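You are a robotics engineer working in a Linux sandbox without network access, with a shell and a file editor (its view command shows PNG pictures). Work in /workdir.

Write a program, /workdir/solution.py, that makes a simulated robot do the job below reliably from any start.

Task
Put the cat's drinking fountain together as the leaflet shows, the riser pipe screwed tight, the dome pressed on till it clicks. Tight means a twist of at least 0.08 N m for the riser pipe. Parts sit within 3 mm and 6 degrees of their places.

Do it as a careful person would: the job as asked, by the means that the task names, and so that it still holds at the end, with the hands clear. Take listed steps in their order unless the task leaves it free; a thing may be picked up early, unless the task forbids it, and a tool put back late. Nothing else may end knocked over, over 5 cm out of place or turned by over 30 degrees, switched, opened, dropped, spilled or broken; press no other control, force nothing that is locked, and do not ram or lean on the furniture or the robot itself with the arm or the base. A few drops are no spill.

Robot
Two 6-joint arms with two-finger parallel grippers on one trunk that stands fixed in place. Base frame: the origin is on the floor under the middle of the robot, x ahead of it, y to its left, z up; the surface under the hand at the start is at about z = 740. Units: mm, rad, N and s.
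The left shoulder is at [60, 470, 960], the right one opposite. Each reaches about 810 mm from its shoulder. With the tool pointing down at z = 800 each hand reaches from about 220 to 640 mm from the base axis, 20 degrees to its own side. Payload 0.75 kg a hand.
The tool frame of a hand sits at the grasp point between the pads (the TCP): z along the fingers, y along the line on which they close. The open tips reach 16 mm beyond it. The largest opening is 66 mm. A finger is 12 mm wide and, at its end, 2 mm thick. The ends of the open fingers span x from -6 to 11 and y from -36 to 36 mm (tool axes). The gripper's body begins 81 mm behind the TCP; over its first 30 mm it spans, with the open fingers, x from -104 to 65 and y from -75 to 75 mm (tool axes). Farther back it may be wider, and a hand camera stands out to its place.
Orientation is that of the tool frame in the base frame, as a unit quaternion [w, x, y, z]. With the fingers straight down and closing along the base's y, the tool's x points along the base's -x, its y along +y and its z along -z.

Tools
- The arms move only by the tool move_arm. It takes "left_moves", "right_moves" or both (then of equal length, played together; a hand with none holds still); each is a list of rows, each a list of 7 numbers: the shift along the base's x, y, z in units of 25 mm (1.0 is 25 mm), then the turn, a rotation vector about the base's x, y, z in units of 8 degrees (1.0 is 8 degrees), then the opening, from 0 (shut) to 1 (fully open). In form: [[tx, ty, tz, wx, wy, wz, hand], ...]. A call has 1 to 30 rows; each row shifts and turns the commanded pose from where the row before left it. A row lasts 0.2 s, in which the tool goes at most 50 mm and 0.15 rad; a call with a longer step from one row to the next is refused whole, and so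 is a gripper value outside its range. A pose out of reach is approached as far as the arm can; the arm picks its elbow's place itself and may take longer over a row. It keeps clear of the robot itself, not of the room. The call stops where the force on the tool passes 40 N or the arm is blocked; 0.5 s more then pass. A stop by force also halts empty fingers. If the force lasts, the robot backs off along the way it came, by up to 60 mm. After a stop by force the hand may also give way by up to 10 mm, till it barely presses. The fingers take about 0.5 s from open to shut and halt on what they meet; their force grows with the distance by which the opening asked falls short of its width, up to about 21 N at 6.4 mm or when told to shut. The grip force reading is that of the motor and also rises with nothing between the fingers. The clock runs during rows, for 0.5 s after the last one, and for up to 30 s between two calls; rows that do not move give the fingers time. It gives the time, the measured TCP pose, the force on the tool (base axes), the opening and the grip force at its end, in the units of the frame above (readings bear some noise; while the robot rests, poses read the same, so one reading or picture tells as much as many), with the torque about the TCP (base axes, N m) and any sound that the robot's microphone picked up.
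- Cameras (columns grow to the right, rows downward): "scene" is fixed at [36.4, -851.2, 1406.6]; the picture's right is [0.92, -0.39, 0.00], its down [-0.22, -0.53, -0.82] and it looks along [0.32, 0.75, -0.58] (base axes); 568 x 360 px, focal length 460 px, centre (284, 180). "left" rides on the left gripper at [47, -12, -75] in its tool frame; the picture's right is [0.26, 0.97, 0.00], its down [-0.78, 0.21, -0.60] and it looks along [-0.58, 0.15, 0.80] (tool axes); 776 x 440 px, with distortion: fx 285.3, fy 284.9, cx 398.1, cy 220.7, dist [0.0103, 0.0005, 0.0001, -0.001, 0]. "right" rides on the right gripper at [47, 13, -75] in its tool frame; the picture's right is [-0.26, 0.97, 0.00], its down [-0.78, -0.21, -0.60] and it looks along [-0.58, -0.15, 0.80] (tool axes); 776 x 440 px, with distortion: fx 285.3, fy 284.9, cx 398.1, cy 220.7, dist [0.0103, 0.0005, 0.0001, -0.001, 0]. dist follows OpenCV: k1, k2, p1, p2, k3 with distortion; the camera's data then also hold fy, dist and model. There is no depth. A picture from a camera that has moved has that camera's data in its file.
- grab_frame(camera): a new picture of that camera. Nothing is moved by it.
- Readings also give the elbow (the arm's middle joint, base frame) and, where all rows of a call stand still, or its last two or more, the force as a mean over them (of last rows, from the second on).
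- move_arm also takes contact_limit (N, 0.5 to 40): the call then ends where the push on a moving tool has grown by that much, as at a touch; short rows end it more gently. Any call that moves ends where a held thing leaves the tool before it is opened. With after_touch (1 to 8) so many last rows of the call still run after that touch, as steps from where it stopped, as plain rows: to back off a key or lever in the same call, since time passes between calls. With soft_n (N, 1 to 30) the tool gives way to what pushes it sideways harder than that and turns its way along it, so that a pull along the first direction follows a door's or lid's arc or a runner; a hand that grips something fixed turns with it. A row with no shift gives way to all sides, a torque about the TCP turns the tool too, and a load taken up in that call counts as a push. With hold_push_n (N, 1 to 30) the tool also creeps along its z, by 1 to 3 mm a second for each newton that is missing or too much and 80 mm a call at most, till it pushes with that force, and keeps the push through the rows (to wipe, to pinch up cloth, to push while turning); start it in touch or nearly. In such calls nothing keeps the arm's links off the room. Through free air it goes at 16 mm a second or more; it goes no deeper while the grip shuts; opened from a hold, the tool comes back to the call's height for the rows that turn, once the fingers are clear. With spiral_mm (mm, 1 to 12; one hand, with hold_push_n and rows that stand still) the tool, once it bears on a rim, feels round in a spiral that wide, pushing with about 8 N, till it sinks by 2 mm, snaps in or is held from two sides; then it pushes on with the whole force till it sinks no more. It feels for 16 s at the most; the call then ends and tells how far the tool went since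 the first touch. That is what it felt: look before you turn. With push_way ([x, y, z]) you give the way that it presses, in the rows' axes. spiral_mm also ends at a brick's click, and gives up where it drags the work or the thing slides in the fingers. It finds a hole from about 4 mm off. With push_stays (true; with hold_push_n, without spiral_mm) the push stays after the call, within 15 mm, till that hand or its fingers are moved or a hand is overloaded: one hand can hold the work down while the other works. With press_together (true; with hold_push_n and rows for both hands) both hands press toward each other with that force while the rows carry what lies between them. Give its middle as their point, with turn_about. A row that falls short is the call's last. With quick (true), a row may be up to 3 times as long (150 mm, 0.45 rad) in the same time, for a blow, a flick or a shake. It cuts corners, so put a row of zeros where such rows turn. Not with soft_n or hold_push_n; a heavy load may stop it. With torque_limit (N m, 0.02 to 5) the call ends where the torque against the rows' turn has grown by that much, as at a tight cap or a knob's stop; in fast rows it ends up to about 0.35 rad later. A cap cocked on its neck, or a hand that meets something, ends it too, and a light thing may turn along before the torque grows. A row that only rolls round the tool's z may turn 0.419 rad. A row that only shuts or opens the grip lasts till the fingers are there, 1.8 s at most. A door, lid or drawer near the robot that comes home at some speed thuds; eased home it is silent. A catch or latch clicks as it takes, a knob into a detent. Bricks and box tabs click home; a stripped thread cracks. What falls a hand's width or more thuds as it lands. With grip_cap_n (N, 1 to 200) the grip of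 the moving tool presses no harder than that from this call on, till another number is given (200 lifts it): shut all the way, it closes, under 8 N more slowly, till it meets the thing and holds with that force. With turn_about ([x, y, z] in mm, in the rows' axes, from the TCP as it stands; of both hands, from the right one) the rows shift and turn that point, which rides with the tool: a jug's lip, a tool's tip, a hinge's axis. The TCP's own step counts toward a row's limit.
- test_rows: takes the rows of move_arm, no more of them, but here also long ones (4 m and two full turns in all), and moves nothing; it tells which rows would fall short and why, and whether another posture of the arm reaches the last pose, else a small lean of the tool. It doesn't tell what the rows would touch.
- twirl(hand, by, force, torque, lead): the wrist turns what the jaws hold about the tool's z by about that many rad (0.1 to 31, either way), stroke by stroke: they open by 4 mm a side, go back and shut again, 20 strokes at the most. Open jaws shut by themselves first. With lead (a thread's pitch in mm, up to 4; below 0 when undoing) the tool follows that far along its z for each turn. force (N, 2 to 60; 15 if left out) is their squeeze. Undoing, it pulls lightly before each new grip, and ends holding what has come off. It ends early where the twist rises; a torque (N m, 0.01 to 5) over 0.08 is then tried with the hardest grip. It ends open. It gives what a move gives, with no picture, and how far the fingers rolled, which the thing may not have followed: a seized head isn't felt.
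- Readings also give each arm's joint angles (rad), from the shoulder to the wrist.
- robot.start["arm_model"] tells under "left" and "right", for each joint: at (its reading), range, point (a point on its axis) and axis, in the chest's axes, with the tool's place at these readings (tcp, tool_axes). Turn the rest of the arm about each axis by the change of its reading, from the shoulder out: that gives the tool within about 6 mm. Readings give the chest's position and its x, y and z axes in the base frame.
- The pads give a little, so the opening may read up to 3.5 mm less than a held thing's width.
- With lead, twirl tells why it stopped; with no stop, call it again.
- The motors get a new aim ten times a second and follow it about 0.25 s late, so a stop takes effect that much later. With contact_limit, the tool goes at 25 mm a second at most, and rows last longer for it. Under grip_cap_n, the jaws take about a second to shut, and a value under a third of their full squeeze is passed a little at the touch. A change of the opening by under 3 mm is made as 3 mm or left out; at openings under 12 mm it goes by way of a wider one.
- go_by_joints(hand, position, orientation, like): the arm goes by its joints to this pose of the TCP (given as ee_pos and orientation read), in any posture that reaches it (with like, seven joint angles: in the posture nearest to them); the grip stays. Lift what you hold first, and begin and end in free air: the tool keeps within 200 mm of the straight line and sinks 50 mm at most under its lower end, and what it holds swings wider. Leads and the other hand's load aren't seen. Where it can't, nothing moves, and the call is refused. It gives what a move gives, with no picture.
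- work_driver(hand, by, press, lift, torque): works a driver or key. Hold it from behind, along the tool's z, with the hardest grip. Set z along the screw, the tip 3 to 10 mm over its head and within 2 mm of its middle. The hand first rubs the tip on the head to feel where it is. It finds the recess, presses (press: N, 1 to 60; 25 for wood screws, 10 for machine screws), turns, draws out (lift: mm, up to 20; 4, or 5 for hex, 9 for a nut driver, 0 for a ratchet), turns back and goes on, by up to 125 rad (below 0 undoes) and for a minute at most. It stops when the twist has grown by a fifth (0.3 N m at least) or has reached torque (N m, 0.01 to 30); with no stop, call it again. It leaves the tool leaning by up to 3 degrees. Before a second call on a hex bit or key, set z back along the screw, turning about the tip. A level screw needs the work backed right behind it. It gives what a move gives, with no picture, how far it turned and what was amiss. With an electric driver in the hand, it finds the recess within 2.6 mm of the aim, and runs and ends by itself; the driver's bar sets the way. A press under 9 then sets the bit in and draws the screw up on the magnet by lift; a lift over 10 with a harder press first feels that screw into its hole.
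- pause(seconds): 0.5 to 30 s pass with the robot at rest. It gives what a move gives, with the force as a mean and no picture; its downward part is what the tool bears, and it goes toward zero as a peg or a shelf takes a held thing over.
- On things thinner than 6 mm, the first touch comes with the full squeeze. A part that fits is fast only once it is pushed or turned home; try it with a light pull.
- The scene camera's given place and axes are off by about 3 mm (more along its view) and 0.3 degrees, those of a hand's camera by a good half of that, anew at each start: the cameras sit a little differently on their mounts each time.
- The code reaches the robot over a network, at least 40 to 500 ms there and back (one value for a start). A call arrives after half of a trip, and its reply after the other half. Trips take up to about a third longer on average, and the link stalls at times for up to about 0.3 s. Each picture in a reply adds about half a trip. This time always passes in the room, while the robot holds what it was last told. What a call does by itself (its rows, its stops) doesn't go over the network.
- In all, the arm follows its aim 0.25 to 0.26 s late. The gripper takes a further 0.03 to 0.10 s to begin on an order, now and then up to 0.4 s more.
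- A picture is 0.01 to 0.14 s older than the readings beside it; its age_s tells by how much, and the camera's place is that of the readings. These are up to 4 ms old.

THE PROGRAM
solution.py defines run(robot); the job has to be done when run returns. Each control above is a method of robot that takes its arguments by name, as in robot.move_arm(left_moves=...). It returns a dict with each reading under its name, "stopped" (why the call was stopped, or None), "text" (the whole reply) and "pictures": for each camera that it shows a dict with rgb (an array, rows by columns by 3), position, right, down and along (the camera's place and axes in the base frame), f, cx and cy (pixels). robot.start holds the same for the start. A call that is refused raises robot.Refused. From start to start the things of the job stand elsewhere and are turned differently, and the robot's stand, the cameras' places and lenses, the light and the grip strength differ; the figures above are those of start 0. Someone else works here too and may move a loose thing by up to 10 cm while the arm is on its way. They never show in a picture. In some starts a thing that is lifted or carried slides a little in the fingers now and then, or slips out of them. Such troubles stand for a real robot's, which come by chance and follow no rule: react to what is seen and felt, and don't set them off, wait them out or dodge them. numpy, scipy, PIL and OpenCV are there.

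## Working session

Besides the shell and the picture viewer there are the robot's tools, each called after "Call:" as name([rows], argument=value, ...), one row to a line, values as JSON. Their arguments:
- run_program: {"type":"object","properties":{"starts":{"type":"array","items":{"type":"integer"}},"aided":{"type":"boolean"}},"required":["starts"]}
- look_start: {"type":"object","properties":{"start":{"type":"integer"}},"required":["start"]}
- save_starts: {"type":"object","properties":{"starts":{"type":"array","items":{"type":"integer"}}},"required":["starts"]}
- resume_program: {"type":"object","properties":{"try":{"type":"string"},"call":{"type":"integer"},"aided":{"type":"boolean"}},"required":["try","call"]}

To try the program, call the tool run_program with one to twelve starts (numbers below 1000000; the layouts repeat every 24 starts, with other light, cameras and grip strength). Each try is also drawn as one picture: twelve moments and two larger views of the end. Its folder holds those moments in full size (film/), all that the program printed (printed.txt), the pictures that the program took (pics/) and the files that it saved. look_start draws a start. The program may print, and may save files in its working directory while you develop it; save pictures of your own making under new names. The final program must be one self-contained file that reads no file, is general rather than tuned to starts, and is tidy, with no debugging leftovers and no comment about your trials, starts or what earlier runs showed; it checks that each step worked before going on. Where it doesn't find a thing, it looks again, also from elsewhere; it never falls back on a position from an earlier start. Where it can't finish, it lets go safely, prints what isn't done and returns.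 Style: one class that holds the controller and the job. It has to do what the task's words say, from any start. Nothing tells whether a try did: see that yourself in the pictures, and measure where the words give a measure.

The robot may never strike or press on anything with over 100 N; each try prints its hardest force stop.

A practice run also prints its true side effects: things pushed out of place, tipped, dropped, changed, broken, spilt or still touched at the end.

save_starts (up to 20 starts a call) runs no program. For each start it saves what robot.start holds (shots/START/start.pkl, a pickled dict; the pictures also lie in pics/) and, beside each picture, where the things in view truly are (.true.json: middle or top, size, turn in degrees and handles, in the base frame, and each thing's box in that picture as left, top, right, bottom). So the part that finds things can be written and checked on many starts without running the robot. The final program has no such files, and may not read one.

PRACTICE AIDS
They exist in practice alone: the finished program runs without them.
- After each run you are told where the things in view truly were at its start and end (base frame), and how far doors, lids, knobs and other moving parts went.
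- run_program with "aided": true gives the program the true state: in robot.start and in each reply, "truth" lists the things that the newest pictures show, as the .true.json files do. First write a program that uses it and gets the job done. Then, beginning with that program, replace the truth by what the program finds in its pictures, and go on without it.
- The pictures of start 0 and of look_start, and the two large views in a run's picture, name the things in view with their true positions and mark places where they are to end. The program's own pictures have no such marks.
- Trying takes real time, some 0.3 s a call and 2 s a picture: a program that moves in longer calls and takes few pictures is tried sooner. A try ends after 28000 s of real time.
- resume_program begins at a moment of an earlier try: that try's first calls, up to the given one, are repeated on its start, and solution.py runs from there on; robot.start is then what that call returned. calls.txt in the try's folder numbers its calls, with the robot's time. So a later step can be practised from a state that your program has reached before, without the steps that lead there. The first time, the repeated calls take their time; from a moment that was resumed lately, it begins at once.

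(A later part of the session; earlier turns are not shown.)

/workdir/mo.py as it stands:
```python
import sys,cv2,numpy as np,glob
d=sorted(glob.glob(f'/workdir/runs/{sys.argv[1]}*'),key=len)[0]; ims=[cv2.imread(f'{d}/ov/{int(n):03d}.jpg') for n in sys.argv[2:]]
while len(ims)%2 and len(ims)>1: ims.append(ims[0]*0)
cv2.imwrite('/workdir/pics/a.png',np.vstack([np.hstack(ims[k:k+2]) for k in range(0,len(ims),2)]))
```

View /workdir/pics/a.png

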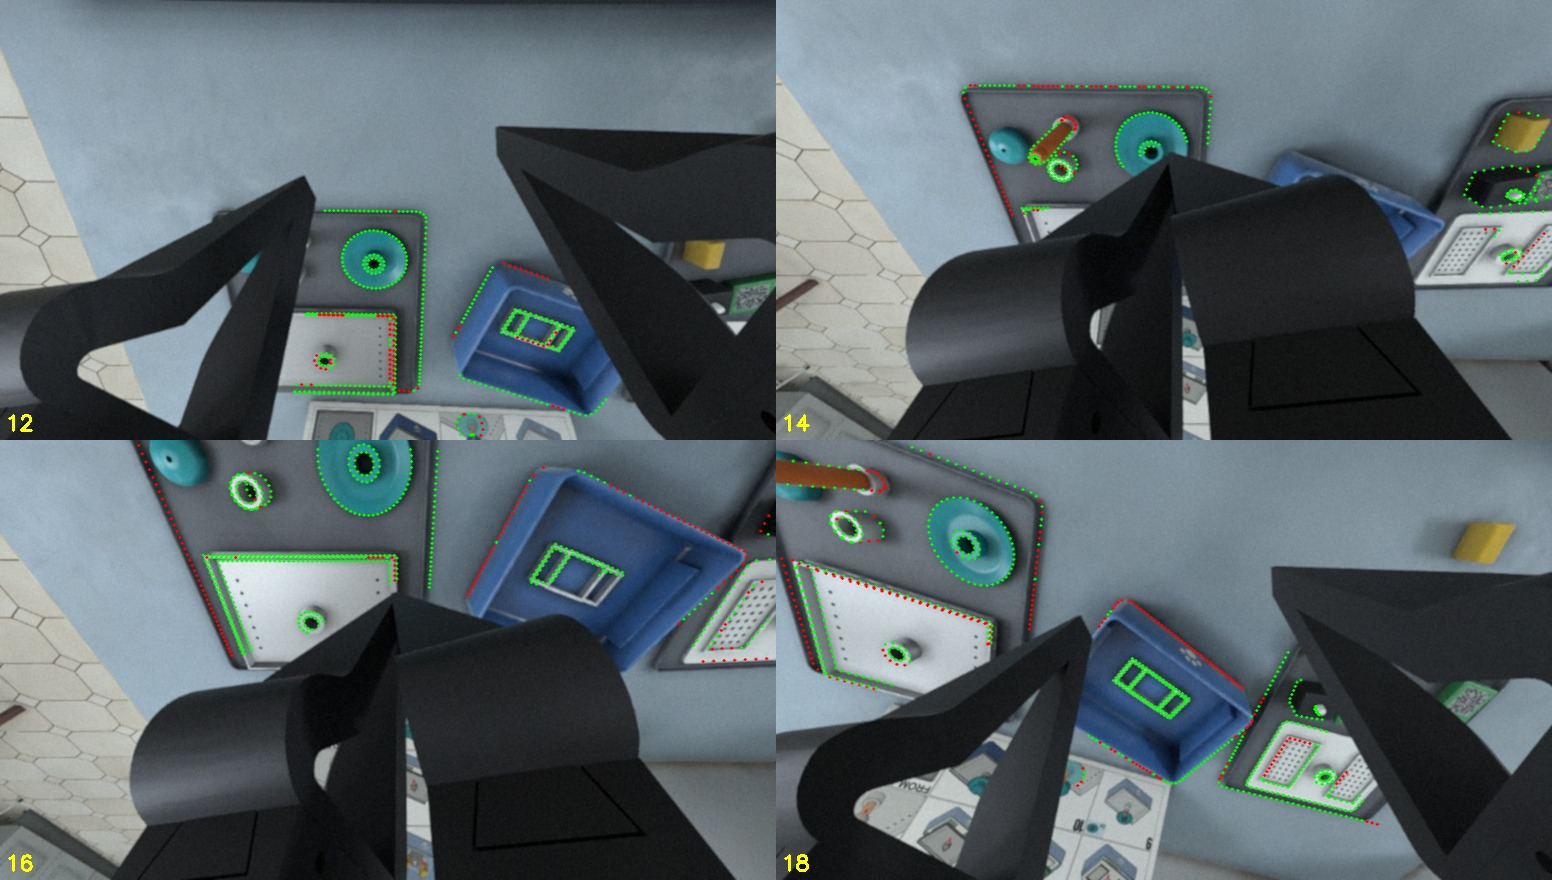

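```bash
cd /workdir && sed -n '/=== put pump at call 70/,/=== foam 1/p' runs/037_start44/log.txt | grep -v " at \[" | cut -c1-170; echo ------; sed -n '/=== put foam 1 at call 68/,/=== foam 2/p' runs/037_start58/log.txt | grep -v " at \[" | cut -c1-170
```

```text
=== put pump at call 70, t 155.9
   [72] left saw basin:166/0.80 foam 2:38/0.95 pump:174/0.92 S 12 cam [ 0.  -0.1  1.  -0.  -0.  -0. ]
    tuck pump 9 0
   [76] left saw basin:158/0.78 pump:174/0.92 S 4 cam [-0.   0.1  0.5 -0.   0.   0. ]
   [81] left saw basin:195/0.64 pump:148/0.89 S 15 cam [ 0.1 -0.1 -0.2  0.1  0.1  0. ]
      pump off seat [ 0.9 -0.5  2.  -1.5 -1.7 -0.1]
   [83] left grip 43 gap 43.2 0.0
   [86] left saw basin:248/0.73 foam 1:22/1.00 foam 2:36/1.00 pump:106/0.95 S 5 cam [ 0.1 -0.1  0.2 -0.   0.  -0. ]
      pump off seat [ 0.6  0.   3.3  0.5 -1.4 -0. ]
   [88] left saw basin:246/0.89 deck:29/0.76 saucer:33/0.85 filter 2:40/0.95 foam 1:30/1.00 foam 2:32/1.00 pump:84/0.81 S 4 cam [-0.2 -0.2  0.1  0.  -0.   0.1]
      pump off seat [ 0.6  0.   3.5  0.9 -1.2  0.4]
   plan pump left cost 22 lean 0.0 seat [0. 0. 6.] 0.0 room 9.8 7.0
   plan pump left cost 22 lean 0.0 seat [0. 0. 6.] 0.0 room 9.8 7.0
   [90] left saw basin:226/0.69 foam 1:17/1.00 foam 2:39/1.00 pump:128/0.92 S 2 cam [ 0.1  0.   0.2  0.   0.  -0. ]
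   [92] left saw basin:245/0.64 foam 2:25/1.00 pump:167/0.89 S 7 cam [ 0.  -0.1 -0.   0.   0.   0. ]
   [96] left grip 0 gap 35.3 31.3
   [99] left saw basin:161/0.91 foam 1:19/1.00 foam 2:38/1.00 pump:178/0.90 S 5 cam [-0.2 -0.1  0.4 -0.   0.  -0. ]
      truth basin [317.0, -12.0, 771.0] [740.0, 802.0] -39.0 0 err [ 2.5 -0.1 -0.1] -0.0
      truth pump [318.0, -12.0, 822.0] [801.0, 842.0] -39.0 0 err [2.8 0.3 2.1] -0.1
=== put pump at call 99, t 203.0
   [101] left saw basin:171/0.85 foam 2:33/1.00 pump:179/0.88 S 3 cam [-0.2  0.1  0.1 -0.  -0.   0. ]
    tuck pump 9 0
   [105] left saw basin:145/0.74 pump:178/0.91 S 2 cam [-0.1  0.3  0.3 -0.  -0.   0. ]
   [110] left saw basin:166/0.72 pump:152/0.93 S 9 cam [-0.  -0.2 -0.5  0.1  0.1  0. ]
      pump off seat [0.2 0.7 1.4 0.8 0.8 0.2]
   [112] left grip 43 gap 43.2 0.1
   [115] left saw basin:212/0.51 foam 1:21/1.00 foam 2:36/0.94 pump:105/0.97 S 11 cam [ 0.3  0.2 -0.4  0.1 -0.   0. ]
      pump off seat [ 0.7 -0.1  2.5  0.7 -0.7  0.3]
      truth basin [317.0, -12.0, 771.0] [740.0, 802.0] -39.0 0 err [ 2.2  0.8 -0.1] 0.0
      truth pump [317.0, -12.0, 766.0] [746.0, 787.0] -40.0 0 err [ 2.8  0.7 -0.1] 1.3
      truth foam 1 [422.0, 164.0, 759.0] [744.0, 774.0] -143.0 0 err [1.4 1.3 0.9] 0.6
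=== foam 1 at call 115, t 229.1
------
=== put foam 1 at call 68, t 132.8
   [70] left saw basin:122/0.63 foam 1:50/0.86 S 16 cam [-0.5  1.5 -0.1  0.1 -0.  -0.1]
    tuck foam 1 9 0
   [72] left saw basin:100/0.71 foam 1:49/0.94 S 4 cam [-0.   0.7 -0.6  0.1 -0.  -0. ]
   [77] left saw basin:87/0.66 S 2 cam [-0.3  0.3  0.2  0.  -0.  -0. ]
   [77] left saw foam 1:40/0.97 S 3 cam [-0.  0. -0.  0.  0. -0.]
      foam 1 off seat [ 4.4 -4.   5.9 -2.4 -0.3  0.8]
   [79] left grip 39.5 gap 39.3 0.0
   [82] left saw pump:94/0.88 S 0 cam [ 0.  -0.   0.1 -0.  -0.   0. ]
   [82] left saw foam 1:49/0.82 S 4 cam [ 0. -0.  0. -0. -0. -0.]
      foam 1 off seat [ 0.5  9.8 -0.8  3.6  1.3 -0.5]
   [84] left saw basin:192/0.58 saucer:50/0.94 foam 1:39/0.77 pump:78/0.85 S 16 cam [-0.1 -0.3  0.1  0.2  0.1 -0.1]
      foam 1 off seat [ 0.7 10.8 -1.3  6.3  1.1 -0.5]
   plan foam 1 left cost 32 lean 0.0 seat [-34.5   0.    6. ] 0.0 room 3.5 3.8
   plan foam 1 left cost 32 lean 0.0 seat [-34.5   0.    6. ] 0.0 room 3.5 3.8
   [86] left saw basin:220/0.51 foam 1:54/0.81 pump:107/0.88 S 7 cam [-0.2 -0.3 -0.4  0.   0.  -0. ]
   [88] left saw basin:95/0.54 foam 1:68/0.75 pump:133/0.92 S 10 cam [-0.1 -0.1 -0.   0.1  0.  -0. ]
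   [90] left grip 0 gap 29.9 5.1
   [93] left saw basin:163/0.79 foam 1:45/0.93 pump:53/0.98 S 32 cam [-0.2 -0.3 -0.1  0.  -0.   0. ]
      truth basin [315.0, -6.0, 771.0] [740.0, 802.0] 84.0 0 err [-9.4 -0.4 -0.1] 1.2
      truth pump [315.0, -7.0, 766.0] [746.0, 787.0] -96.0 0 err [-8.9 -0.4  0. ] 1.1
      truth foam 1 [320.0, 31.0, 817.0] [802.0, 833.0] -96.0 53 err [-8.4  6.1  2.4] 0.1
=== put foam 1 at call 93, t 172.2
   [95] left saw basin:116/0.84 foam 1:44/0.95 S 5 cam [-0.2  0.5  0.3 -0.   0.  -0. ]
    tuck foam 1 9 0
   [99] left saw basin:109/0.56 S 2 cam [-0.  -0.3 -0.3 -0.   0.   0. ]
   [99] left saw foam 1:46/0.96 S 3 cam [-0.  0. -0. -0.  0.  0.]
   [104] left saw foam 1:20/0.90 S 0 cam [ 0.  0. -0.  0.  0.  0.]
      foam 1 off seat [ 0.8  0.3  3.6  0.4 -0.5  0. ]
   [106] left grip 39.5 gap 40.5 0.9
   [109] left saw basin:152/0.57 foam 1:35/0.74 pump:93/0.92 S 14 cam [-0.2  0.8  0.4  0.  -0.  -0. ]
      foam 1 off seat [ 0.3  1.4  2.6 -0.8  0.8  1.6]
      truth pump [315.0, -7.0, 766.0] [746.0, 787.0] -96.0 0 err [-8.6 -1.7 -0. ] 1.3
      truth foam 1 [319.0, 31.0, 764.0] [755.0, 772.0] 84.0 91 err [-10.   -2.8  -9.2] 3.2
      truth foam 2 [280.0, 159.0, 755.0] [740.0, 770.0] 71.0 0 err [-13.4  -0.4   1.5] 0.4
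=== foam 2 at call 109, t 200.1
```

```bash
cd /workdir && sed -n '/=== foam 2 at call 95/,/=== put foam 2/p' runs/037_start45/log.txt | cut -c1-150; echo ------; sed -n '/=== basin/,/=== pump/p' runs/037_start43/log.txt | cut -c1-150 | head -70
```

```text
=== foam 2 at call 95, t 206.6
   plan foam 2 left cost 21 lean 0.0 seat [34.5  0.   6. ] 0.0 room 15.6 5.3
   plan foam 2 left cost 21 lean 0.0 seat [34.5  0.   6. ] 0.0 room 15.6 5.3
   [97] left at [351.5 365.6 816.8] miss [ 1.  -1.1 -0.1  0.1  0.4  0. ] gap 65.9 F [0.7, -2.0, 3.5] t 216.4 
   [98] left saw filter 1:137/1.00 filter 2:162/1.00 S 2 cam [ 0.9 -0.2  0.1 -0.  -0.   0. ]
   [98] NOT SEEN foam 2
   [99] left at [349.6 367.8 943.8] miss [-0.7  1.   2.   0.1  0.2  0.2] gap 65.9 F [0.0, 1.4, -3.5] t 220.1 
   [100] left saw deck:146/0.94 filter 1:110/0.94 filter 2:120/1.00 S 1 cam [ 0.1 -0.1 -0.1 -0.1  0.  -0. ]
   [101] left at [298.3 271.  998.5] miss [-1.5  1.  -1.6 -0.1  0.3 -0.2] gap 65.9 F [-4.4, 2.9, -2.4] t 223.5 
   [102] left saw deck:184/0.94 filter 2:39/0.97 S 0 cam [ 0.1 -0.1 -0.   0.  -0.  -0. ]
   [103] left at [368.7 269.8 999.1] miss [-1.2 -0.3 -0.9  0.2  0.1 -0.1] gap 0.0 F [-4.5, 3.3, -1.5] t 226.5 
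   [104] left saw deck:17/0.94 saucer:48/1.00 filter 1:90/0.92 filter 2:99/0.92 pump:20/1.00 S 2 cam [ 0.  -0.2  0.1 -0.1 -0.   0. ]
   [105] left at [490.4 270.8 990.3] miss [ 0.6  0.6  0.4  0.2 -0.1 -0.2] gap 0.0 F [-8.2, 3.8, -2.6] t 229.5 
   [106] left saw deck:244/0.98 filter 1:59/1.00 filter 2:71/1.00 S 2 cam [ 0.2  0.2 -0.5 -0.  -0.   0. ]
   [107] left at [379.   90.4 980.8] miss [-0.8  0.4  0.6 -0.1 -0.1 -0.2] gap 65.9 F [-6.8, 9.0, -3.6] t 233.0 
   [108] left saw basin:159/0.76 deck:231/0.94 dish:220/0.85 filter 2:75/0.96 foam 1:14/0.86 pump:51/0.94 S 4 cam [-0.4 -0.4  0.5  0.  -0.  -0. ]
   [109] left at [289.2 400.3 992.4] miss [-0.9  0.   2.7 -0.  -0.5  0. ] gap 65.9 F [4.1, -2.5, 1.0] t 237.2 
   [110] right at [ 298.9 -269.6  996.3] miss [-1.1  0.4 -3.7 -0.2  0.4  0.2] gap 65.9 F [-4.9, -3.3, -2.3] t 239.3 
   [111] right saw dish:308/0.96 saucer:14/1.00 pipe:46/0.76 dome:34/0.91 spacer:44/0.93 S 1 cam [ 0.3  0.  -0.1 -0.  -0.  -0. ]
   [112] right at [ 368.9 -270.1  999.2] miss [-1.  -0.2 -0.8 -0.1  0.2  0.1] gap 0.0 F [-4.1, -1.9, -1.5] t 242.2 
   [113] right saw basin:60/0.50 saucer:38/1.00 pipe:42/0.76 pump:20/1.00 S 1 cam [ 0.3 -0.1 -0.1 -0.  -0.1  0. ]
   [114] right at [ 488.5 -270.9  991.8] miss [-1.3 -1.   1.7  0.  -0.1  0.1] gap 0.0 F [-7.7, -3.0, -2.7] t 245.2 
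   [115] right saw dish:149/0.70 saucer:56/1.00 dome:33/1.00 spacer:56/0.95 S 10 cam [ 0.3 -0.   0.2 -0.  -0.1  0. ]
   [116] right at [379.6 -90.6 981.9] miss [-0.1 -0.7  2.   0.1  0.1 -0.3] gap 65.9 F [-7.3, -9.8, -3.5] t 248.7 
   [117] right saw dish:168/0.88 saucer:82/1.00 pipe:45/0.78 dome:35/0.94 pump:51/0.84 spacer:33/0.91 S 2 cam [-0.2  0.1 -0.5  0.   0.1  0. ]
   [118] right at [ 290.9 -400.   990.5] miss [ 0.7 -0.   0.2  0.1 -0.3  0.4] gap 65.9 F [4.0, 1.1, 0.8] t 253.1 
   [119] left at [240.7 269.7 998.4] miss [ 0.7 -0.3 -1.6  0.4  0.4  0.1] gap 0.0 F [-1.7, 3.8, -2.9] t 255.6 
   [120] left saw basin:93/0.66 filter 1:23/1.00 pump:47/0.98 S 1 cam [-0.1  0.1  0.1 -0.   0.  -0. ]
   [120] left saw foam 2:16/1.00 S 0 cam [ 0.  0.  0. -0.  0. -0.]
   plan foam 2 left cost 21 lean 0.0 seat [34.5  0.   6. ] 0.0 room 47.2 5.3
   [121] left at [318.5 294.2 816.8] miss [ 0.6  0.5  0.9 -0.1 -0.1 -0. ] gap 65.9 F [0.9, -0.1, 2.5] t 259.7 
   [122] left saw filter 1:31/0.97 filter 2:117/1.00 foam 2:55/1.00 S 0 cam [ 0.1  0.   0.2 -0.  -0.   0. ]
   [123] left at [317.1 293.3 784.3] miss [-0.5 -0.5 -0.6  0.3  0.  -0.2] gap 48.6 F [0.6, -0.7, 2.2] t 262.4 
   [124] left saw filter 2:89/1.00 foam 2:72/1.00 S 1 cam [ 0.  -0.  -0.1  0.  -0.  -0. ]
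   [125] left at [316.5 293.2 771. ] miss [-1.2 -0.6  0.1 -0.1  0.1 -0.1] gap 48.6 F [1.1, -0.8, 1.2] t 265.0 
   [126] left grip 0 gap 29.1 5.8
   [127] left at [318.9 292.3 796.8] miss [ 2.  -1.4  1.9 -0.5 -0.6 -0.3] gap 29.1 F [0.3, -1.2, -3.1] t 269.9 
   [128] left at [319.5 290.9 828.8] miss [ 0.5 -1.4  2.  -0.7 -0.3 -0.1] gap 29.1 F [-0.6, 1.0, -3.2] t 271.9 
   [129] left saw filter 2:35/1.00 foam 2:46/0.89 S 6 cam [-0.  -0.  -0.1 -0.   0.  -0. ]
      truth pump [313.0, 0.0, 766.0] [746.0, 787.0] -136.0 0 err [5.  1.1 0.4] 0.7
      truth foam 1 [288.0, -24.0, 761.0] [746.0, 776.0] -136.0 0 err [5.2 1.3 0. ] 0.6
      truth foam 2 [316.0, 288.0, 814.0] [798.0, 829.0] 10.0 1 err [1.5 0.1 0.4] 0.7
=== put foam 2 at call 129, t 271.9
------
=== basin at call 18, t 40.6
   [19] right at [464.1 -84.4 849.5] miss [ 0.3 -0.6  0.6  0.1 -0.2  0.1] gap 65.7 F [-1.2, -0.4, 1.8] t 46.3 
   [20] right saw basin:290/0.71 foam 1:19/0.89 foam 2:31/1.00 pump:69/0.99 S 6 cam [ 0.7 -0.7 -0.8 -0.1  0.1 -0.1]
   [21] right at [465.3 -84.9 818.9] miss [ 1.2 -0.5  0.9  0.  -0.  -0.2] gap 35.6 F [1.1, 0.1, 2.0] t 48.6 
   [22] right saw basin:248/0.65 pump:68/1.00 S 1 cam [-0.1  0.  -0.  -0.   0.   0. ]
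   [23] right at [466.1 -84.6 804.4] miss [ 2.1 -0.   0.4 -0.1 -0.2 -0.1] gap 35.6 F [0.8, -0.1, 3.4] t 50.7 
   [24] right at [464.9 -84.4 802.7] miss [ 1.   0.2 -1.3  0.1  0.   0.1] gap 35.6 F [8.3, 7.6, -2.3] t 52.1 
   [25] right at [463.9 -85.3 801.5] miss [-0.1 -0.7 -2.5 -0.   0.1 -0.3] gap 35.6 F [9.3, 8.0, -2.6] t 53.6 
   [26] right grip 0 gap 4.0 27.1
   [27] right at [273.4 -36.9 798.9] miss [ 19.1 -10.9  -2.8  -0.7  -0.5  -2. ] gap 4.0 F [12.7, 3.8, -5.9] t 60.2 
   [28] right at [250.1 -24.9 799.9] miss [-4.2  0.9 -1.7 -0.   0.1 -0.2] gap 4.0 F [2.1, -3.3, -7.8] t 61.6 
   [29] right grip 30 gap 30.0 0.2
   [30] right at [235.9 -14.4 849.8] miss [ 0.3  0.6  1.1  0.3 -0.1 -0.1] gap 30.0 F [1.6, 1.6, -3.3] t 64.7 
   [31] right at [320.8 -36.4 900.9] miss [-1.9  2.   0.9  0.2  0.   0.2] gap 66.0 F [0.1, 1.1, 2.5] t 68.3 
   [32] right saw basin:321/0.94 deck:220/0.91 filter 1:72/0.94 foam 1:26/0.92 foam 2:27/0.93 pump:65/0.91 S 14 cam [ 1.   0.   0.8 -0.1  0.3  0. ]
   [33] right at [387.5 -69.1 849.4] miss [-2.1 -0.8  0.5 -0.1 -0.1 -0.2] gap 66.0 F [0.0, 0.7, 2.4] t 73.3 
   [34] right saw foam 1:21/1.00 foam 2:23/0.91 pump:68/0.88 S 1 cam [-0.1 -0.2 -0.1 -0.   0.   0. ]
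   [34] NOT SEEN basin
   [35] right at [389.3 -68.  973.3] miss [-0.3  0.2 -0.6 -0.1 -0.1 -0. ] gap 66.0 F [-6.1, -5.7, -1.9] t 77.3 
   [36] right saw deck:225/0.90 filter 1:64/0.94 foam 1:22/1.00 foam 2:23/0.87 pump:61/1.00 S 2 cam [ 0.2  0.  -0.1 -0.   0.  -0. ]
   [37] right at [ 288.8 -398.2  990.3] miss [-1.1  1.9  0.2  0.1  0.1  0.4] gap 66.0 F [3.6, 1.6, 0.1] t 81.5 
   [38] left at [302.  269.5 998.8] miss [ 2.1 -0.5 -1.  -0.1  0.3  0.2] gap 66.0 F [-3.6, 3.6, -2.5] t 83.6 
   [39] left saw deck:298/0.89 filter 1:97/0.91 filter 2:51/1.00 foam 1:21/1.00 pump:56/0.96 S 5 cam [ 0.8 -0.2 -0.   0.1  0.2  0. ]
   [40] left at [ 371.6  269.  1001.5] miss [ 1.7 -0.9  1.5 -0.   0.  -0.4] gap 0.0 F [-3.3, 2.3, -1.8] t 85.6 
   [41] left saw filter 1:67/0.87 filter 2:24/0.96 foam 1:22/1.00 foam 2:22/0.91 S 1 cam [-0.1 -0.2 -0.2 -0.  -0.   0. ]
   [42] left at [490.1 269.2 993.5] miss [ 0.2 -0.9  3.3 -0.1 -0.3 -0.1] gap 0.0 F [-7.6, 2.6, -2.4] t 88.1 
   [43] left saw deck:87/0.93 filter 1:86/0.99 pump:65/0.85 S 1 cam [-0.2 -0.2 -0.4  0.   0.   0. ]
   [44] left at [382.4  90.2 982.8] miss [ 2.4  0.1  2.6 -0.2 -0.2  0.5] gap 65.7 F [-7.8, 8.7, -2.8] t 91.0 
   [45] left saw deck:70/0.86 filter 1:94/0.94 filter 2:47/0.98 foam 2:24/0.88 pump:63/0.94 S 5 cam [ 0.1  0.1  0.2  0.  -0.1  0.1]
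   [46] left at [289.1 398.9 989.4] miss [-0.7 -1.3 -0.5 -0.1 -0.2 -0.3] gap 65.7 F [4.0, -2.5, 1.3] t 95.1 
   [47] right at [ 300.9 -269.1  998.3] miss [ 0.9  0.9 -1.7 -0.1  0.1  0.2] gap 66.0 F [-3.8, -4.1, -1.9] t 97.1 
   [48] right saw dish:207/0.92 saucer:71/1.00 S 2 cam [-0.   0.1  0.  -0.  -0.  -0.1]
   [49] right at [ 369.4 -268.8  999. ] miss [-0.5  1.2 -0.9  0.3  0.3 -0.1] gap 0.0 F [-4.6, -2.8, -2.1] t 99.6 
   [50] right saw dish:22/0.86 saucer:49/1.00 pipe:46/0.78 dome:30/0.93 foam 2:17/0.94 spacer:45/0.91 S 1 cam [-0.1 -0.1 -0.2 -0.1  0.   0. ]
   [51] right at [ 489.2 -271.3  989.6] miss [-0.9 -1.3 -0.4 -0.1 -0.  -0.1] gap 0.0 F [-6.5, -2.8, -2.7] t 102.0 
   [52] right saw dish:231/0.88 saucer:65/1.00 dome:25/0.76 spacer:52/0.94 S 3 cam [ 0.3 -0.2  0.  -0.  -0.1  0. ]
   [53] right at [379.5 -90.1 980.5] miss [-0.4 -0.2  0.6  0.2  0.  -0. ] gap 65.7 F [-6.0, -7.7, -1.7] t 105.0 
   [54] right saw deck:196/0.91 dish:199/0.84 saucer:67/0.96 filter 2:42/1.00 pump:19/1.00 spacer:37/0.95 S 7 cam [ 0.7  0.2 -0.3 -0.   0.1  0. ]
   [55] right at [ 288.8 -398.3  991.2] miss [-0.9  2.   1.  -0.3 -0.1  0.1] gap 65.7 F [4.2, 2.9, 0.5] t 108.8 
   [56] left at [241.4 271.5 998. ] miss [ 1.4  1.5 -2.  -0.  -0.1  0.1] gap 0.0 F [-1.8, 4.1, -3.1] t 110.8 
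   [57] left saw filter 2:104/0.85 S 0 cam [ 0.1  0.   0.3 -0.  -0.   0. ]
   [58] left at [ 529.6  270.5 1001.4] miss [-0.3  0.5  1.5  0.1 -0.1 -0.1] gap 0.0 F [-8.4, 3.7, -2.1] t 114.2 
   [59] left saw deck:365/1.00 S 2 cam [-0.3  0.  -0.  -0.   0.1  0. ]
   [60] left at [331.2 428.4 980.4] miss [ 1.  -1.5  0.3  0.1 -0.2 -0.1] gap 65.7 F [5.5, -1.4, 0.1] t 117.3 
   [61] left saw deck:17/0.94 filter 2:46/1.00 S 1 cam [-0.4 -0.1 -0.1 -0.  -0.  -0.1]
   [62] left at [449.9 399.7 931.1] miss [-0.2 -0.4  1.  -0.   0.1 -0.2] gap 65.7 F [-5.6, 1.3, 0.0] t 119.7 
   [63] left saw filter 1:106/0.97 pump:16/0.81 S 2 cam [-0.3 -0.   0.4 -0.   0.   0. ]
   [64] left at [431.5 182.4 931.9] miss [ 1.3  2.2  1.9  0.  -0.2  0.4] gap 65.7 F [-6.8, 4.5, -1.6] t 122.6 
   [65] left saw deck:241/0.95 filter 1:130/0.99 foam 2:21/1.00 pump:73/0.90 S 2 cam [0.3 0.1 0.1 0.  0.  0. ]
   [66] left at [261.9  59.5 961.2] miss [ 2.  -0.5  1.3 -0.1  0.   0.2] gap 65.7 F [-2.3, 4.9, -1.0] t 125.8 
   [67] left saw deck:128/0.88 filter 1:80/0.99 filter 2:124/0.98 foam 1:23/1.00 S 13 cam [ 0.  -1.   0.2 -0.  -0.1  0.2]
   [68] left at [289.3 398.9 989.3] miss [-0.6 -1.5 -0.5 -0.1 -0.3 -0.3] gap 65.7 F [5.0, -2.2, 1.9] t 129.4 
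   [69] right at [ 240.5 -268.2  998.2] miss [ 0.5  1.9 -1.8 -0.2  0.6 -0.3] gap 0.0 F [-2.0, -3.8, -2.0] t 131.4 
   [70] right saw basin:197/0.82 S 0 cam [ 0.  0. -0.  0.  0. -0.]
   [71] right at [ 289.6 -400.8  988. ] miss [-0.4 -0.8 -2.  -0.2  0.3  0.1] gap 0.0 F [-0.8, 1.2, 1.8] t 134.9 
   [73] left at [297.4  -5.2 852.5] miss [ 2.1 -0.   3.4  0.1 -0.3  0. ] gap 65.7 F [1.1, -1.1, 2.2] t 143.0 
   [74] left saw basin:295/0.77 filter 2:122/0.95 S 11 cam [-0.5 -1.2 -1.2 -0.1  0.1  0.1]
   [75] left at [296.9  -4.9 821.1] miss [ 2.  -0.3  2.9 -0.  -0.6 -0.1] gap 35.6 F [0.0, -1.4, 1.9] t 145.1 
   [76] left saw basin:281/0.65 filter 2:76/0.95 S 3 cam [-0.  -0.3 -0.4  0.1  0.  -0. ]
   [77] left at [295.6  -3.8 804.6] miss [ 0.8  0.7  0.6  0.3 -0.1 -0.1] gap 35.6 F [0.5, -1.1, 1.9] t 147.3 
   [78] left grip 0 gap 4.0 26.6
   [79] left at [294.5  65.5 802.6] miss [-11.4  -3.   -1.3   0.2   0.9  -1. ] gap 4.0 F [0.8, -14.3, 1.1] t 151.1 
   [80] left at [313.8  70.  803.4] miss [ 7.9  2.2 -0.7 -0.4 -0.8  0.2] gap 5.0 F [-6.9, 5.6, -4.8] t 152.3 
   [81] left grip 30 gap 29.7 0.1
   [82] left at [326.   77.9 844.2] miss [-1.   2.5 -4.4  0.8  0.5  0.1] gap 29.7 F [-1.0, -0.6, -4.0] t 155.4 
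   [83] left at [292.8  -2.3 901.2] miss [ 2.3 -1.4  0.9 -0.7 -0.1 -0.3] gap 65.7 F [-5.0, 11.0, -1.3] t 161.8 
   [84] left saw basin:335/0.83 saucer:53/0.94 filter 2:37/0.73 foam 1:28/1.00 foam 2:28/1.00 pump:67/0.99 S 7 cam [ 0.9 -0.2  0.2  0.1 -0.1  0.1]
      truth basin [294.0, -25.0, 771.0] [740.0, 802.0] -102.0 0 err [ 5.  -0.1 -0. ] -0.7
      truth pump [485.0, 124.0, 764.0] [744.0, 785.0] -82.0 0 err [ 6.2 -2.2  0.3] -0.2
=== pump at call 84, t 161.8
```

```bash
cd /workdir && python mo.py 037_start58 70 72 77 82 88 93 104 109; sed -n '/=== put foam 1 at call 68/,/plan foam 1/p' runs/037_start58/log.txt | cut -c1-170; cat tt.py; OMP_NUM_THREADS=1 python tt.py 037_start58 60 foam pump basin | head -40
```

```text
=== put foam 1 at call 68, t 132.8
   [69] left at [312.1  27.9 805.7] miss [ 2.4  0.4 -0.5  0.3 -0.   0.1] gap 29.7 F [0.4, -1.4, 2.7] t 137.4 
   [70] left saw basin:122/0.63 foam 1:50/0.86 S 16 cam [-0.5  1.5 -0.1  0.1 -0.  -0.1]
    tuck foam 1 9 0
   [71] left at [313.2  29.1 795.3] miss [-0.1 -0.5 -0.1  0.  -0.3 -0.1] gap 29.7 F [-0.4, -0.6, 2.2] t 140.4 
   [72] left saw basin:100/0.71 foam 1:49/0.94 S 4 cam [-0.   0.7 -0.6  0.1 -0.  -0. ]
   [73] left at [313.   30.  787.3] miss [-0.4  0.5  1.8  0.2 -0.1 -0.3] gap 29.7 F [-2.7, 3.5, 6.0] t 142.6 
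   [74] left at [316.2  30.  787.4] miss [-0.3 -2.1  1.9 -0.4 -0.4 -0.2] gap 29.2 F [-4.2, 0.6, 6.0] t 144.4 
   [75] left at [312.1  26.2 783.8] miss [ 1.6  0.6  1.8 -0.4  0.1  0.1] gap 29.2 F [-3.8, 5.6, 6.4] t 147.2 
   [76] left at [311.6  25.  780.7] miss [ 0.9 -0.9  2.7 -0.2 -0.2  0.3] gap 29.4 F [-2.5, 4.8, 6.8] t 148.8 
   [77] left saw basin:87/0.66 S 2 cam [-0.3  0.3  0.2  0.  -0.  -0. ]
   [77] left saw foam 1:40/0.97 S 3 cam [-0.  0. -0.  0.  0. -0.]
      foam 1 off seat [ 4.4 -4.   5.9 -2.4 -0.3  0.8]
   [78] left at [311.1  24.9 780.6] miss [ 4.3 -3.1  8.6 -1.1 -0.5  0.5] gap 29.4 F [-2.1, 5.9, 8.8] t 151.1 
   [79] left grip 39.5 gap 39.3 0.0
   [80] left at [310.1  27.1 820.5] miss [ 0.4 -0.2  0.8  0.1 -0.1  0. ] gap 39.6 F [0.3, -0.6, -3.4] t 154.1 
   [81] left at [310.2  26.3 846.2] miss [ 0.1 -0.7  0.6 -0.1  0.1 -0.3] gap 65.5 F [0.0, -0.1, -3.6] t 155.5 
   [82] left saw pump:94/0.88 S 0 cam [ 0.  -0.   0.1 -0.  -0.   0. ]
   [82] left saw foam 1:49/0.82 S 4 cam [ 0. -0.  0. -0. -0. -0.]
      foam 1 off seat [ 0.5  9.8 -0.8  3.6  1.3 -0.5]
   [83] left at [310.4  26.5 887.6] miss [ 0.2  0.4  1.1  0.  -0.   0. ] gap 65.5 F [-0.5, -0.1, -4.3] t 157.6 
   [84] left saw basin:192/0.58 saucer:50/0.94 foam 1:39/0.77 pump:78/0.85 S 16 cam [-0.1 -0.3  0.1  0.2  0.1 -0.1]
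      foam 1 off seat [ 0.7 10.8 -1.3  6.3  1.1 -0.5]
   plan foam 1 left cost 32 lean 0.0 seat [-34.5   0.    6. ] 0.0 room 3.5 3.8
from off import *
st,log=pickle.load(open(sorted(glob.glob(f'/workdir/runs/{sys.argv[1]}*/log.pkl'),key=len)[0],'rb'))
for n,name,k,r in log:
    if name=='grab_frame' and n>=int(sys.argv[2]):
        print(n,[(NAMES.get(t['name']),t['centre'],t['foot_top_z'],t['yaw'],t['tilt']) for t in r['truth'] if NAMES.get(t['name']) in sys.argv[3:]])
61 [('basin', [314.0, -6.0, 771.0], [740.0, 802.0], 84.0, 0), ('pump', [315.0, -7.0, 766.0], [746.0, 787.0], -96.0, 0), ('foam', [280.0, 159.0, 755.0], [740.0, 770.0], 71.0, 0), ('foam', [413.0, 115.0, 759.0], [744.0, 774.0], -86.0, 0)]
63 [('basin', [314.0, -6.0, 771.0], [740.0, 802.0], 84.0, 0), ('pump', [315.0, -7.0, 766.0], [746.0, 787.0], -96.0, 0), ('foam', [280.0, 159.0, 755.0], [740.0, 770.0], 71.0, 0), ('foam', [413.0, 115.0, 759.0], [744.0, 774.0], -86.0, 0)]
68 [('basin', [314.0, -6.0, 771.0], [740.0, 802.0], 84.0, 0), ('pump', [315.0, -7.0, 766.0], [746.0, 787.0], -96.0, 0), ('foam', [280.0, 159.0, 755.0], [740.0, 770.0], 71.0, 0), ('foam', [415.0, 114.0, 817.0], [802.0, 833.0], -86.0, 0)]
70 [('basin', [314.0, -6.0, 771.0], [740.0, 802.0], 84.0, 0), ('pump', [315.0, -7.0, 766.0], [746.0, 787.0], -96.0, 0), ('foam', [280.0, 159.0, 755.0], [740.0, 770.0], 71.0, 0), ('foam', [321.0, 31.0, 788.0], [773.0, 803.0], -96.0, 0)]
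72 [('basin', [314.0, -6.0, 771.0], [740.0, 802.0], 84.0, 0), ('pump', [315.0, -7.0, 766.0], [746.0, 787.0], -96.0, 0), ('foam', [280.0, 159.0, 755.0], [740.0, 770.0], 71.0, 0), ('foam', [320.0, 29.0, 778.0], [759.0, 796.0], -95.0, 15)]
77 [('basin', [314.0, -6.0, 771.0], [740.0, 802.0], 84.0, 0), ('pump', [315.0, -7.0, 766.0], [746.0, 787.0], -96.0, 0), ('foam', [280.0, 159.0, 755.0], [740.0, 770.0], 71.0, 0), ('foam', [321.0, 27.0, 770.0], [754.0, 786.0], -96.0, 9)]
82 [('basin', [315.0, -6.0, 771.0], [740.0, 802.0], 84.0, 0), ('pump', [315.0, -7.0, 766.0], [746.0, 787.0], -96.0, 0), ('foam', [280.0, 159.0, 755.0], [740.0, 770.0], 71.0, 0), ('foam', [319.0, 33.0, 762.0], [747.0, 778.0], -96.0, 52)]
84 [('basin', [315.0, -6.0, 771.0], [740.0, 802.0], 84.0, 0), ('pump', [315.0, -7.0, 766.0], [746.0, 787.0], -96.0, 0), ('foam', [280.0, 159.0, 755.0], [740.0, 770.0], 71.0, 0), ('foam', [319.0, 33.0, 762.0], [747.0, 778.0], -96.0, 52)]
86 [('basin', [315.0, -6.0, 771.0], [740.0, 802.0], 84.0, 0), ('pump', [315.0, -7.0, 766.0], [746.0, 787.0], -96.0, 0), ('foam', [280.0, 159.0, 755.0], [740.0, 770.0], 71.0, 0), ('foam', [319.0, 33.0, 762.0], [747.0, 778.0], -96.0, 52)]
88 [('basin', [315.0, -6.0, 771.0], [740.0, 802.0], 84.0, 0), ('pump', [315.0, -7.0, 766.0], [746.0, 787.0], -96.0, 0), ('foam', [280.0, 159.0, 755.0], [740.0, 770.0], 71.0, 0), ('foam', [319.0, 33.0, 762.0], [747.0, 778.0], -96.0, 52)]
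93 [('basin', [315.0, -6.0, 771.0], [740.0, 802.0], 84.0, 0), ('pump', [315.0, -7.0, 766.0], [746.0, 787.0], -96.0, 0), ('foam', [280.0, 159.0, 755.0], [740.0, 770.0], 71.0, 0), ('foam', [320.0, 31.0, 817.0], [802.0, 833.0], -96.0, 53)]
95 [('basin', [315.0, -6.0, 771.0], [740.0, 802.0], 84.0, 0), ('pump', [315.0, -7.0, 766.0], [746.0, 787.0], -96.0, 0), ('foam', [280.0, 159.0, 755.0], [740.0, 770.0], 71.0, 0), ('foam', [317.0, 26.0, 789.0], [775.0, 804.0], -96.0, 62)]
99 [('basin', [314.0, -6.0, 771.0], [740.0, 802.0], 84.0, 0), ('pump', [315.0, -7.0, 767.0], [746.0, 788.0], -96.0, 1), ('foam', [280.0, 159.0, 755.0], [740.0, 770.0], 71.0, 0), ('foam', [316.0, 30.0, 780.0], [768.0, 791.0], -162.0, 86)]
104 [('basin', [315.0, -6.0, 771.0], [740.0, 802.0], 84.0, 0), ('pump', [315.0, -7.0, 766.0], [746.0, 787.0], -96.0, 0), ('foam', [280.0, 159.0, 755.0], [740.0, 770.0], 71.0, 0), ('foam', [316.0, 31.0, 767.0], [757.0, 776.0], 108.0, 94)]
109 [('basin', [315.0, -7.0, 771.0], [740.0, 802.0], 84.0, 0), ('pump', [315.0, -7.0, 766.0], [746.0, 787.0], -96.0, 0), ('foam', [280.0, 159.0, 755.0], [740.0, 770.0], 71.0, 0), ('foam', [319.0, 31.0, 764.0], [755.0, 772.0], 84.0, 91)]
111 [('basin', [315.0, -7.0, 771.0], [740.0, 802.0], 84.0, 0), ('pump', [315.0, -7.0, 766.0], [746.0, 787.0], -96.0, 0), ('foam', [280.0, 159.0, 755.0], [740.0, 770.0], 71.0, 0), ('foam', [319.0, 31.0, 764.0], [755.0, 772.0], 84.0, 91)]
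113 [('basin', [315.0, -7.0, 771.0], [740.0, 802.0], 84.0, 0), ('pump', [315.0, -7.0, 766.0], [746.0, 787.0], -96.0, 0), ('foam', [280.0, 159.0, 755.0], [740.0, 770.0], 71.0, 0), ('foam', [319.0, 31.0, 764.0], [755.0, 772.0], 84.0, 91)]
118 [('basin', [315.0, -7.0, 771.0], [740.0, 802.0], 84.0, 0), ('pump', [315.0, -7.0, 766.0], [746.0, 787.0], -96.0, 0), ('foam', [282.0, 157.0, 813.0], [798.0, 828.0], 71.0, 1), ('foam', [319.0, 31.0, 764.0], [755.0, 772.0], 84.0, 91)]
120 [('basin', [315.0, -7.0, 771.0], [740.0, 802.0], 84.0, 0), ('pump', [315.0, -7.0, 766.0], [746.0, 787.0], -96.0, 0), ('foam', [312.0, -45.0, 789.0], [774.0, 805.0], 84.0, 2), ('foam', [319.0, 31.0, 764.0], [755.0, 772.0], 84.0, 91)]
122 [('basin', [315.0, -7.0, 771.0], [740.0, 802.0], 84.0, 0), ('pump', [315.0, -7.0, 766.0], [746.0, 787.0], -96.0, 0), ('foam', [309.0, -42.0, 776.0], [757.0, 795.0], 84.0, 15), ('foam', [319.0, 31.0, 764.0], [755.0, 772.0], 84.0, 91)]
127 [('basin', [315.0, -7.0, 771.0], [740.0, 802.0], 84.0, 0), ('pump', [315.0, -6.0, 766.0], [746.0, 787.0], -97.0, 0), ('foam', [309.0, -41.0, 761.0], [746.0, 776.0], 84.0, 1), ('foam', [319.0, 31.0, 764.0], [755.0, 772.0], 84.0, 91)]
132 [('basin', [315.0, -7.0, 771.0], [740.0, 802.0], 84.0, 0), ('pump', [315.0, -6.0, 766.0], [746.0, 787.0], -97.0, 0), ('foam', [310.0, -41.0, 761.0], [746.0, 776.0], 84.0, 0), ('foam', [319.0, 31.0, 764.0], [755.0, 772.0], 84.0, 91)]
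135 [('basin', [315.0, -7.0, 771.0], [740.0, 802.0], 84.0, 0), ('pump', [315.0, -6.0, 766.0], [746.0, 787.0], -97.0, 0), ('foam', [310.0, -41.0, 761.0], [746.0, 776.0], 84.0, 0), ('foam', [319.0, 31.0, 764.0], [755.0, 772.0], 84.0, 91)]
137 [('basin', [315.0, -7.0, 771.0], [740.0, 802.0], 84.0, 0), ('pump', [315.0, -6.0, 766.0], [746.0, 787.0], -97.0, 0), ('foam', [310.0, -41.0, 761.0], [746.0, 776.0], 84.0, 0), ('foam', [319.0, 31.0, 764.0], [755.0, 772.0], 84.0, 91)]
139 [('basin', [315.0, -7.0, 771.0], [740.0, 802.0], 84.0, 0), ('pump', [315.0, -6.0, 766.0], [746.0, 787.0], -97.0, 0), ('foam', [310.0, -41.0, 761.0], [746.0, 776.0], 84.0, 0), ('foam', [319.0, 31.0, 764.0], [755.0, 772.0], 84.0, 91)]
144 [('basin', [315.0, -7.0, 771.0], [740.0, 802.0], 84.0, 0), ('pump', [315.0, -6.0, 766.0], [746.0, 787.0], -97.0, 0), ('foam', [310.0, -41.0, 761.0], [746.0, 776.0], 84.0, 0), ('foam', [319.0, 31.0, 764.0], [755.0, 772.0], 84.0, 91)]
146 [('basin', [315.0, -7.0, 771.0], [740.0, 802.0], 84.0, 0), ('pump', [315.0, -6.0, 766.0], [746.0, 787.0], -97.0, 0), ('foam', [310.0, -41.0, 761.0], [746.0, 776.0], 84.0, 0), ('foam', [319.0, 31.0, 764.0], [755.0, 772.0], 84.0, 91)]
148 [('basin', [315.0, -7.0, 771.0], [740.0, 802.0], 84.0, 0), ('pump', [315.0, -6.0, 766.0], [746.0, 787.0], -97.0, 0), ('foam', [310.0, -41.0, 761.0], [746.0, 776.0], 84.0, 0), ('foam', [319.0, 31.0, 764.0], [755.0, 772.0], 84.0, 91)]
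150 [('basin', [315.0, -7.0, 771.0], [740.0, 802.0], 84.0, 0), ('pump', [315.0, -7.0, 767.0], [746.0, 788.0], -96.0, 1), ('foam', [310.0, -41.0, 761.0], [746.0, 776.0], 84.0, 0), ('foam', [319.0, 31.0, 764.0], [755.0, 772.0], 84.0, 91)]
156 [('basin', [315.0, -6.0, 771.0], [740.0, 802.0], 84.0, 0), ('pump', [315.0, -6.0, 766.0], [746.0, 787.0], -96.0, 0), ('foam', [310.0, -41.0, 761.0], [746.0, 776.0], 84.0, 0), ('foam', [319.0, 31.0, 764.0], [755.0, 772.0], 84.0, 91)]
178 [('basin', [315.0, -6.0, 771.0], [740.0, 802.0], 84.0, 0), ('pump', [315.0, -7.0, 766.0], [746.0, 787.0], -96.0, 0), ('foam', [311.0, -41.0, 761.0], [746.0, 776.0], 84.0, 0), ('foam', [319.0, 32.0, 764.0], [755.0, 772.0], 84.0, 91)]
180 [('basin', [315.0, -6.0, 771.0], [740.0, 802.0], 84.0, 0), ('pump', [315.0, -7.0, 766.0], [746.0, 787.0], -96.0, 0), ('foam', [311.0, -41.0, 761.0], [746.0, 776.0], 84.0, 0), ('foam', [319.0, 32.0, 764.0], [755.0, 772.0], 84.0, 91)]
192 [('basin', [315.0, -6.0, 771.0], [740.0, 802.0], 84.0, 0), ('pump', [315.0, -7.0, 766.0], [746.0, 787.0], -97.0, 0), ('foam', [311.0, -41.0, 761.0], [746.0, 776.0], 84.0, 0), ('foam', [319.0, 32.0, 764.0], [755.0, 772.0], 84.0, 91)]
194 [('basin', [315.0, -6.0, 771.0], [740.0, 802.0], 84.0, 0), ('pump', [315.0, -7.0, 766.0], [746.0, 787.0], -97.0, 0), ('foam', [311.0, -41.0, 761.0], [746.0, 776.0], 84.0, 0), ('foam', [319.0, 32.0, 764.0], [755.0, 772.0], 84.0, 91)]
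211 [('basin', [315.0, -6.0, 771.0], [740.0, 802.0], 84.0, 0), ('pump', [315.0, -6.0, 766.0], [746.0, 787.0], -97.0, 0), ('foam', [311.0, -41.0, 761.0], [746.0, 776.0], 84.0, 0), ('foam', [319.0, 32.0, 764.0], [755.0, 772.0], 84.0, 91)]
213 [('basin', [315.0, -6.0, 771.0], [740.0, 802.0], 84.0, 0), ('pump', [315.0, -6.0, 766.0], [746.0, 787.0], -97.0, 0), ('foam', [311.0, -41.0, 761.0], [746.0, 776.0], 84.0, 0), ('foam', [319.0, 32.0, 764.0], [755.0, 772.0], 84.0, 91)]
227 [('basin', [315.0, -6.0, 771.0], [740.0, 802.0], 84.0, 0), ('pump', [315.0, -6.0, 766.0], [746.0, 787.0], -97.0, 0), ('foam', [311.0, -41.0, 761.0], [746.0, 776.0], 84.0, 0), ('foam', [319.0, 32.0, 764.0], [755.0, 772.0], 84.0, 91)]
230 [('basin', [315.0, -6.0, 771.0], [740.0, 802.0], 84.0, 0), ('pump', [315.0, -6.0, 766.0], [746.0, 787.0], -97.0, 0), ('foam', [311.0, -41.0, 761.0], [746.0, 776.0], 84.0, 0), ('foam', [319.0, 32.0, 764.0], [755.0, 772.0], 84.0, 91)]
232 [('basin', [315.0, -6.0, 771.0], [740.0, 802.0], 84.0, 0), ('pump', [315.0, -6.0, 766.0], [746.0, 787.0], -97.0, 0), ('foam', [311.0, -41.0, 761.0], [746.0, 776.0], 84.0, 0), ('foam', [319.0, 32.0, 764.0], [755.0, 772.0], 84.0, 91)]
234 [('basin', [315.0, -6.0, 771.0], [740.0, 802.0], 84.0, 0), ('pump', [315.0, -6.0, 766.0], [746.0, 787.0], -97.0, 0), ('foam', [311.0, -41.0, 761.0], [746.0, 776.0], 84.0, 0), ('foam', [319.0, 32.0, 764.0], [755.0, 772.0], 84.0, 91)]
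```

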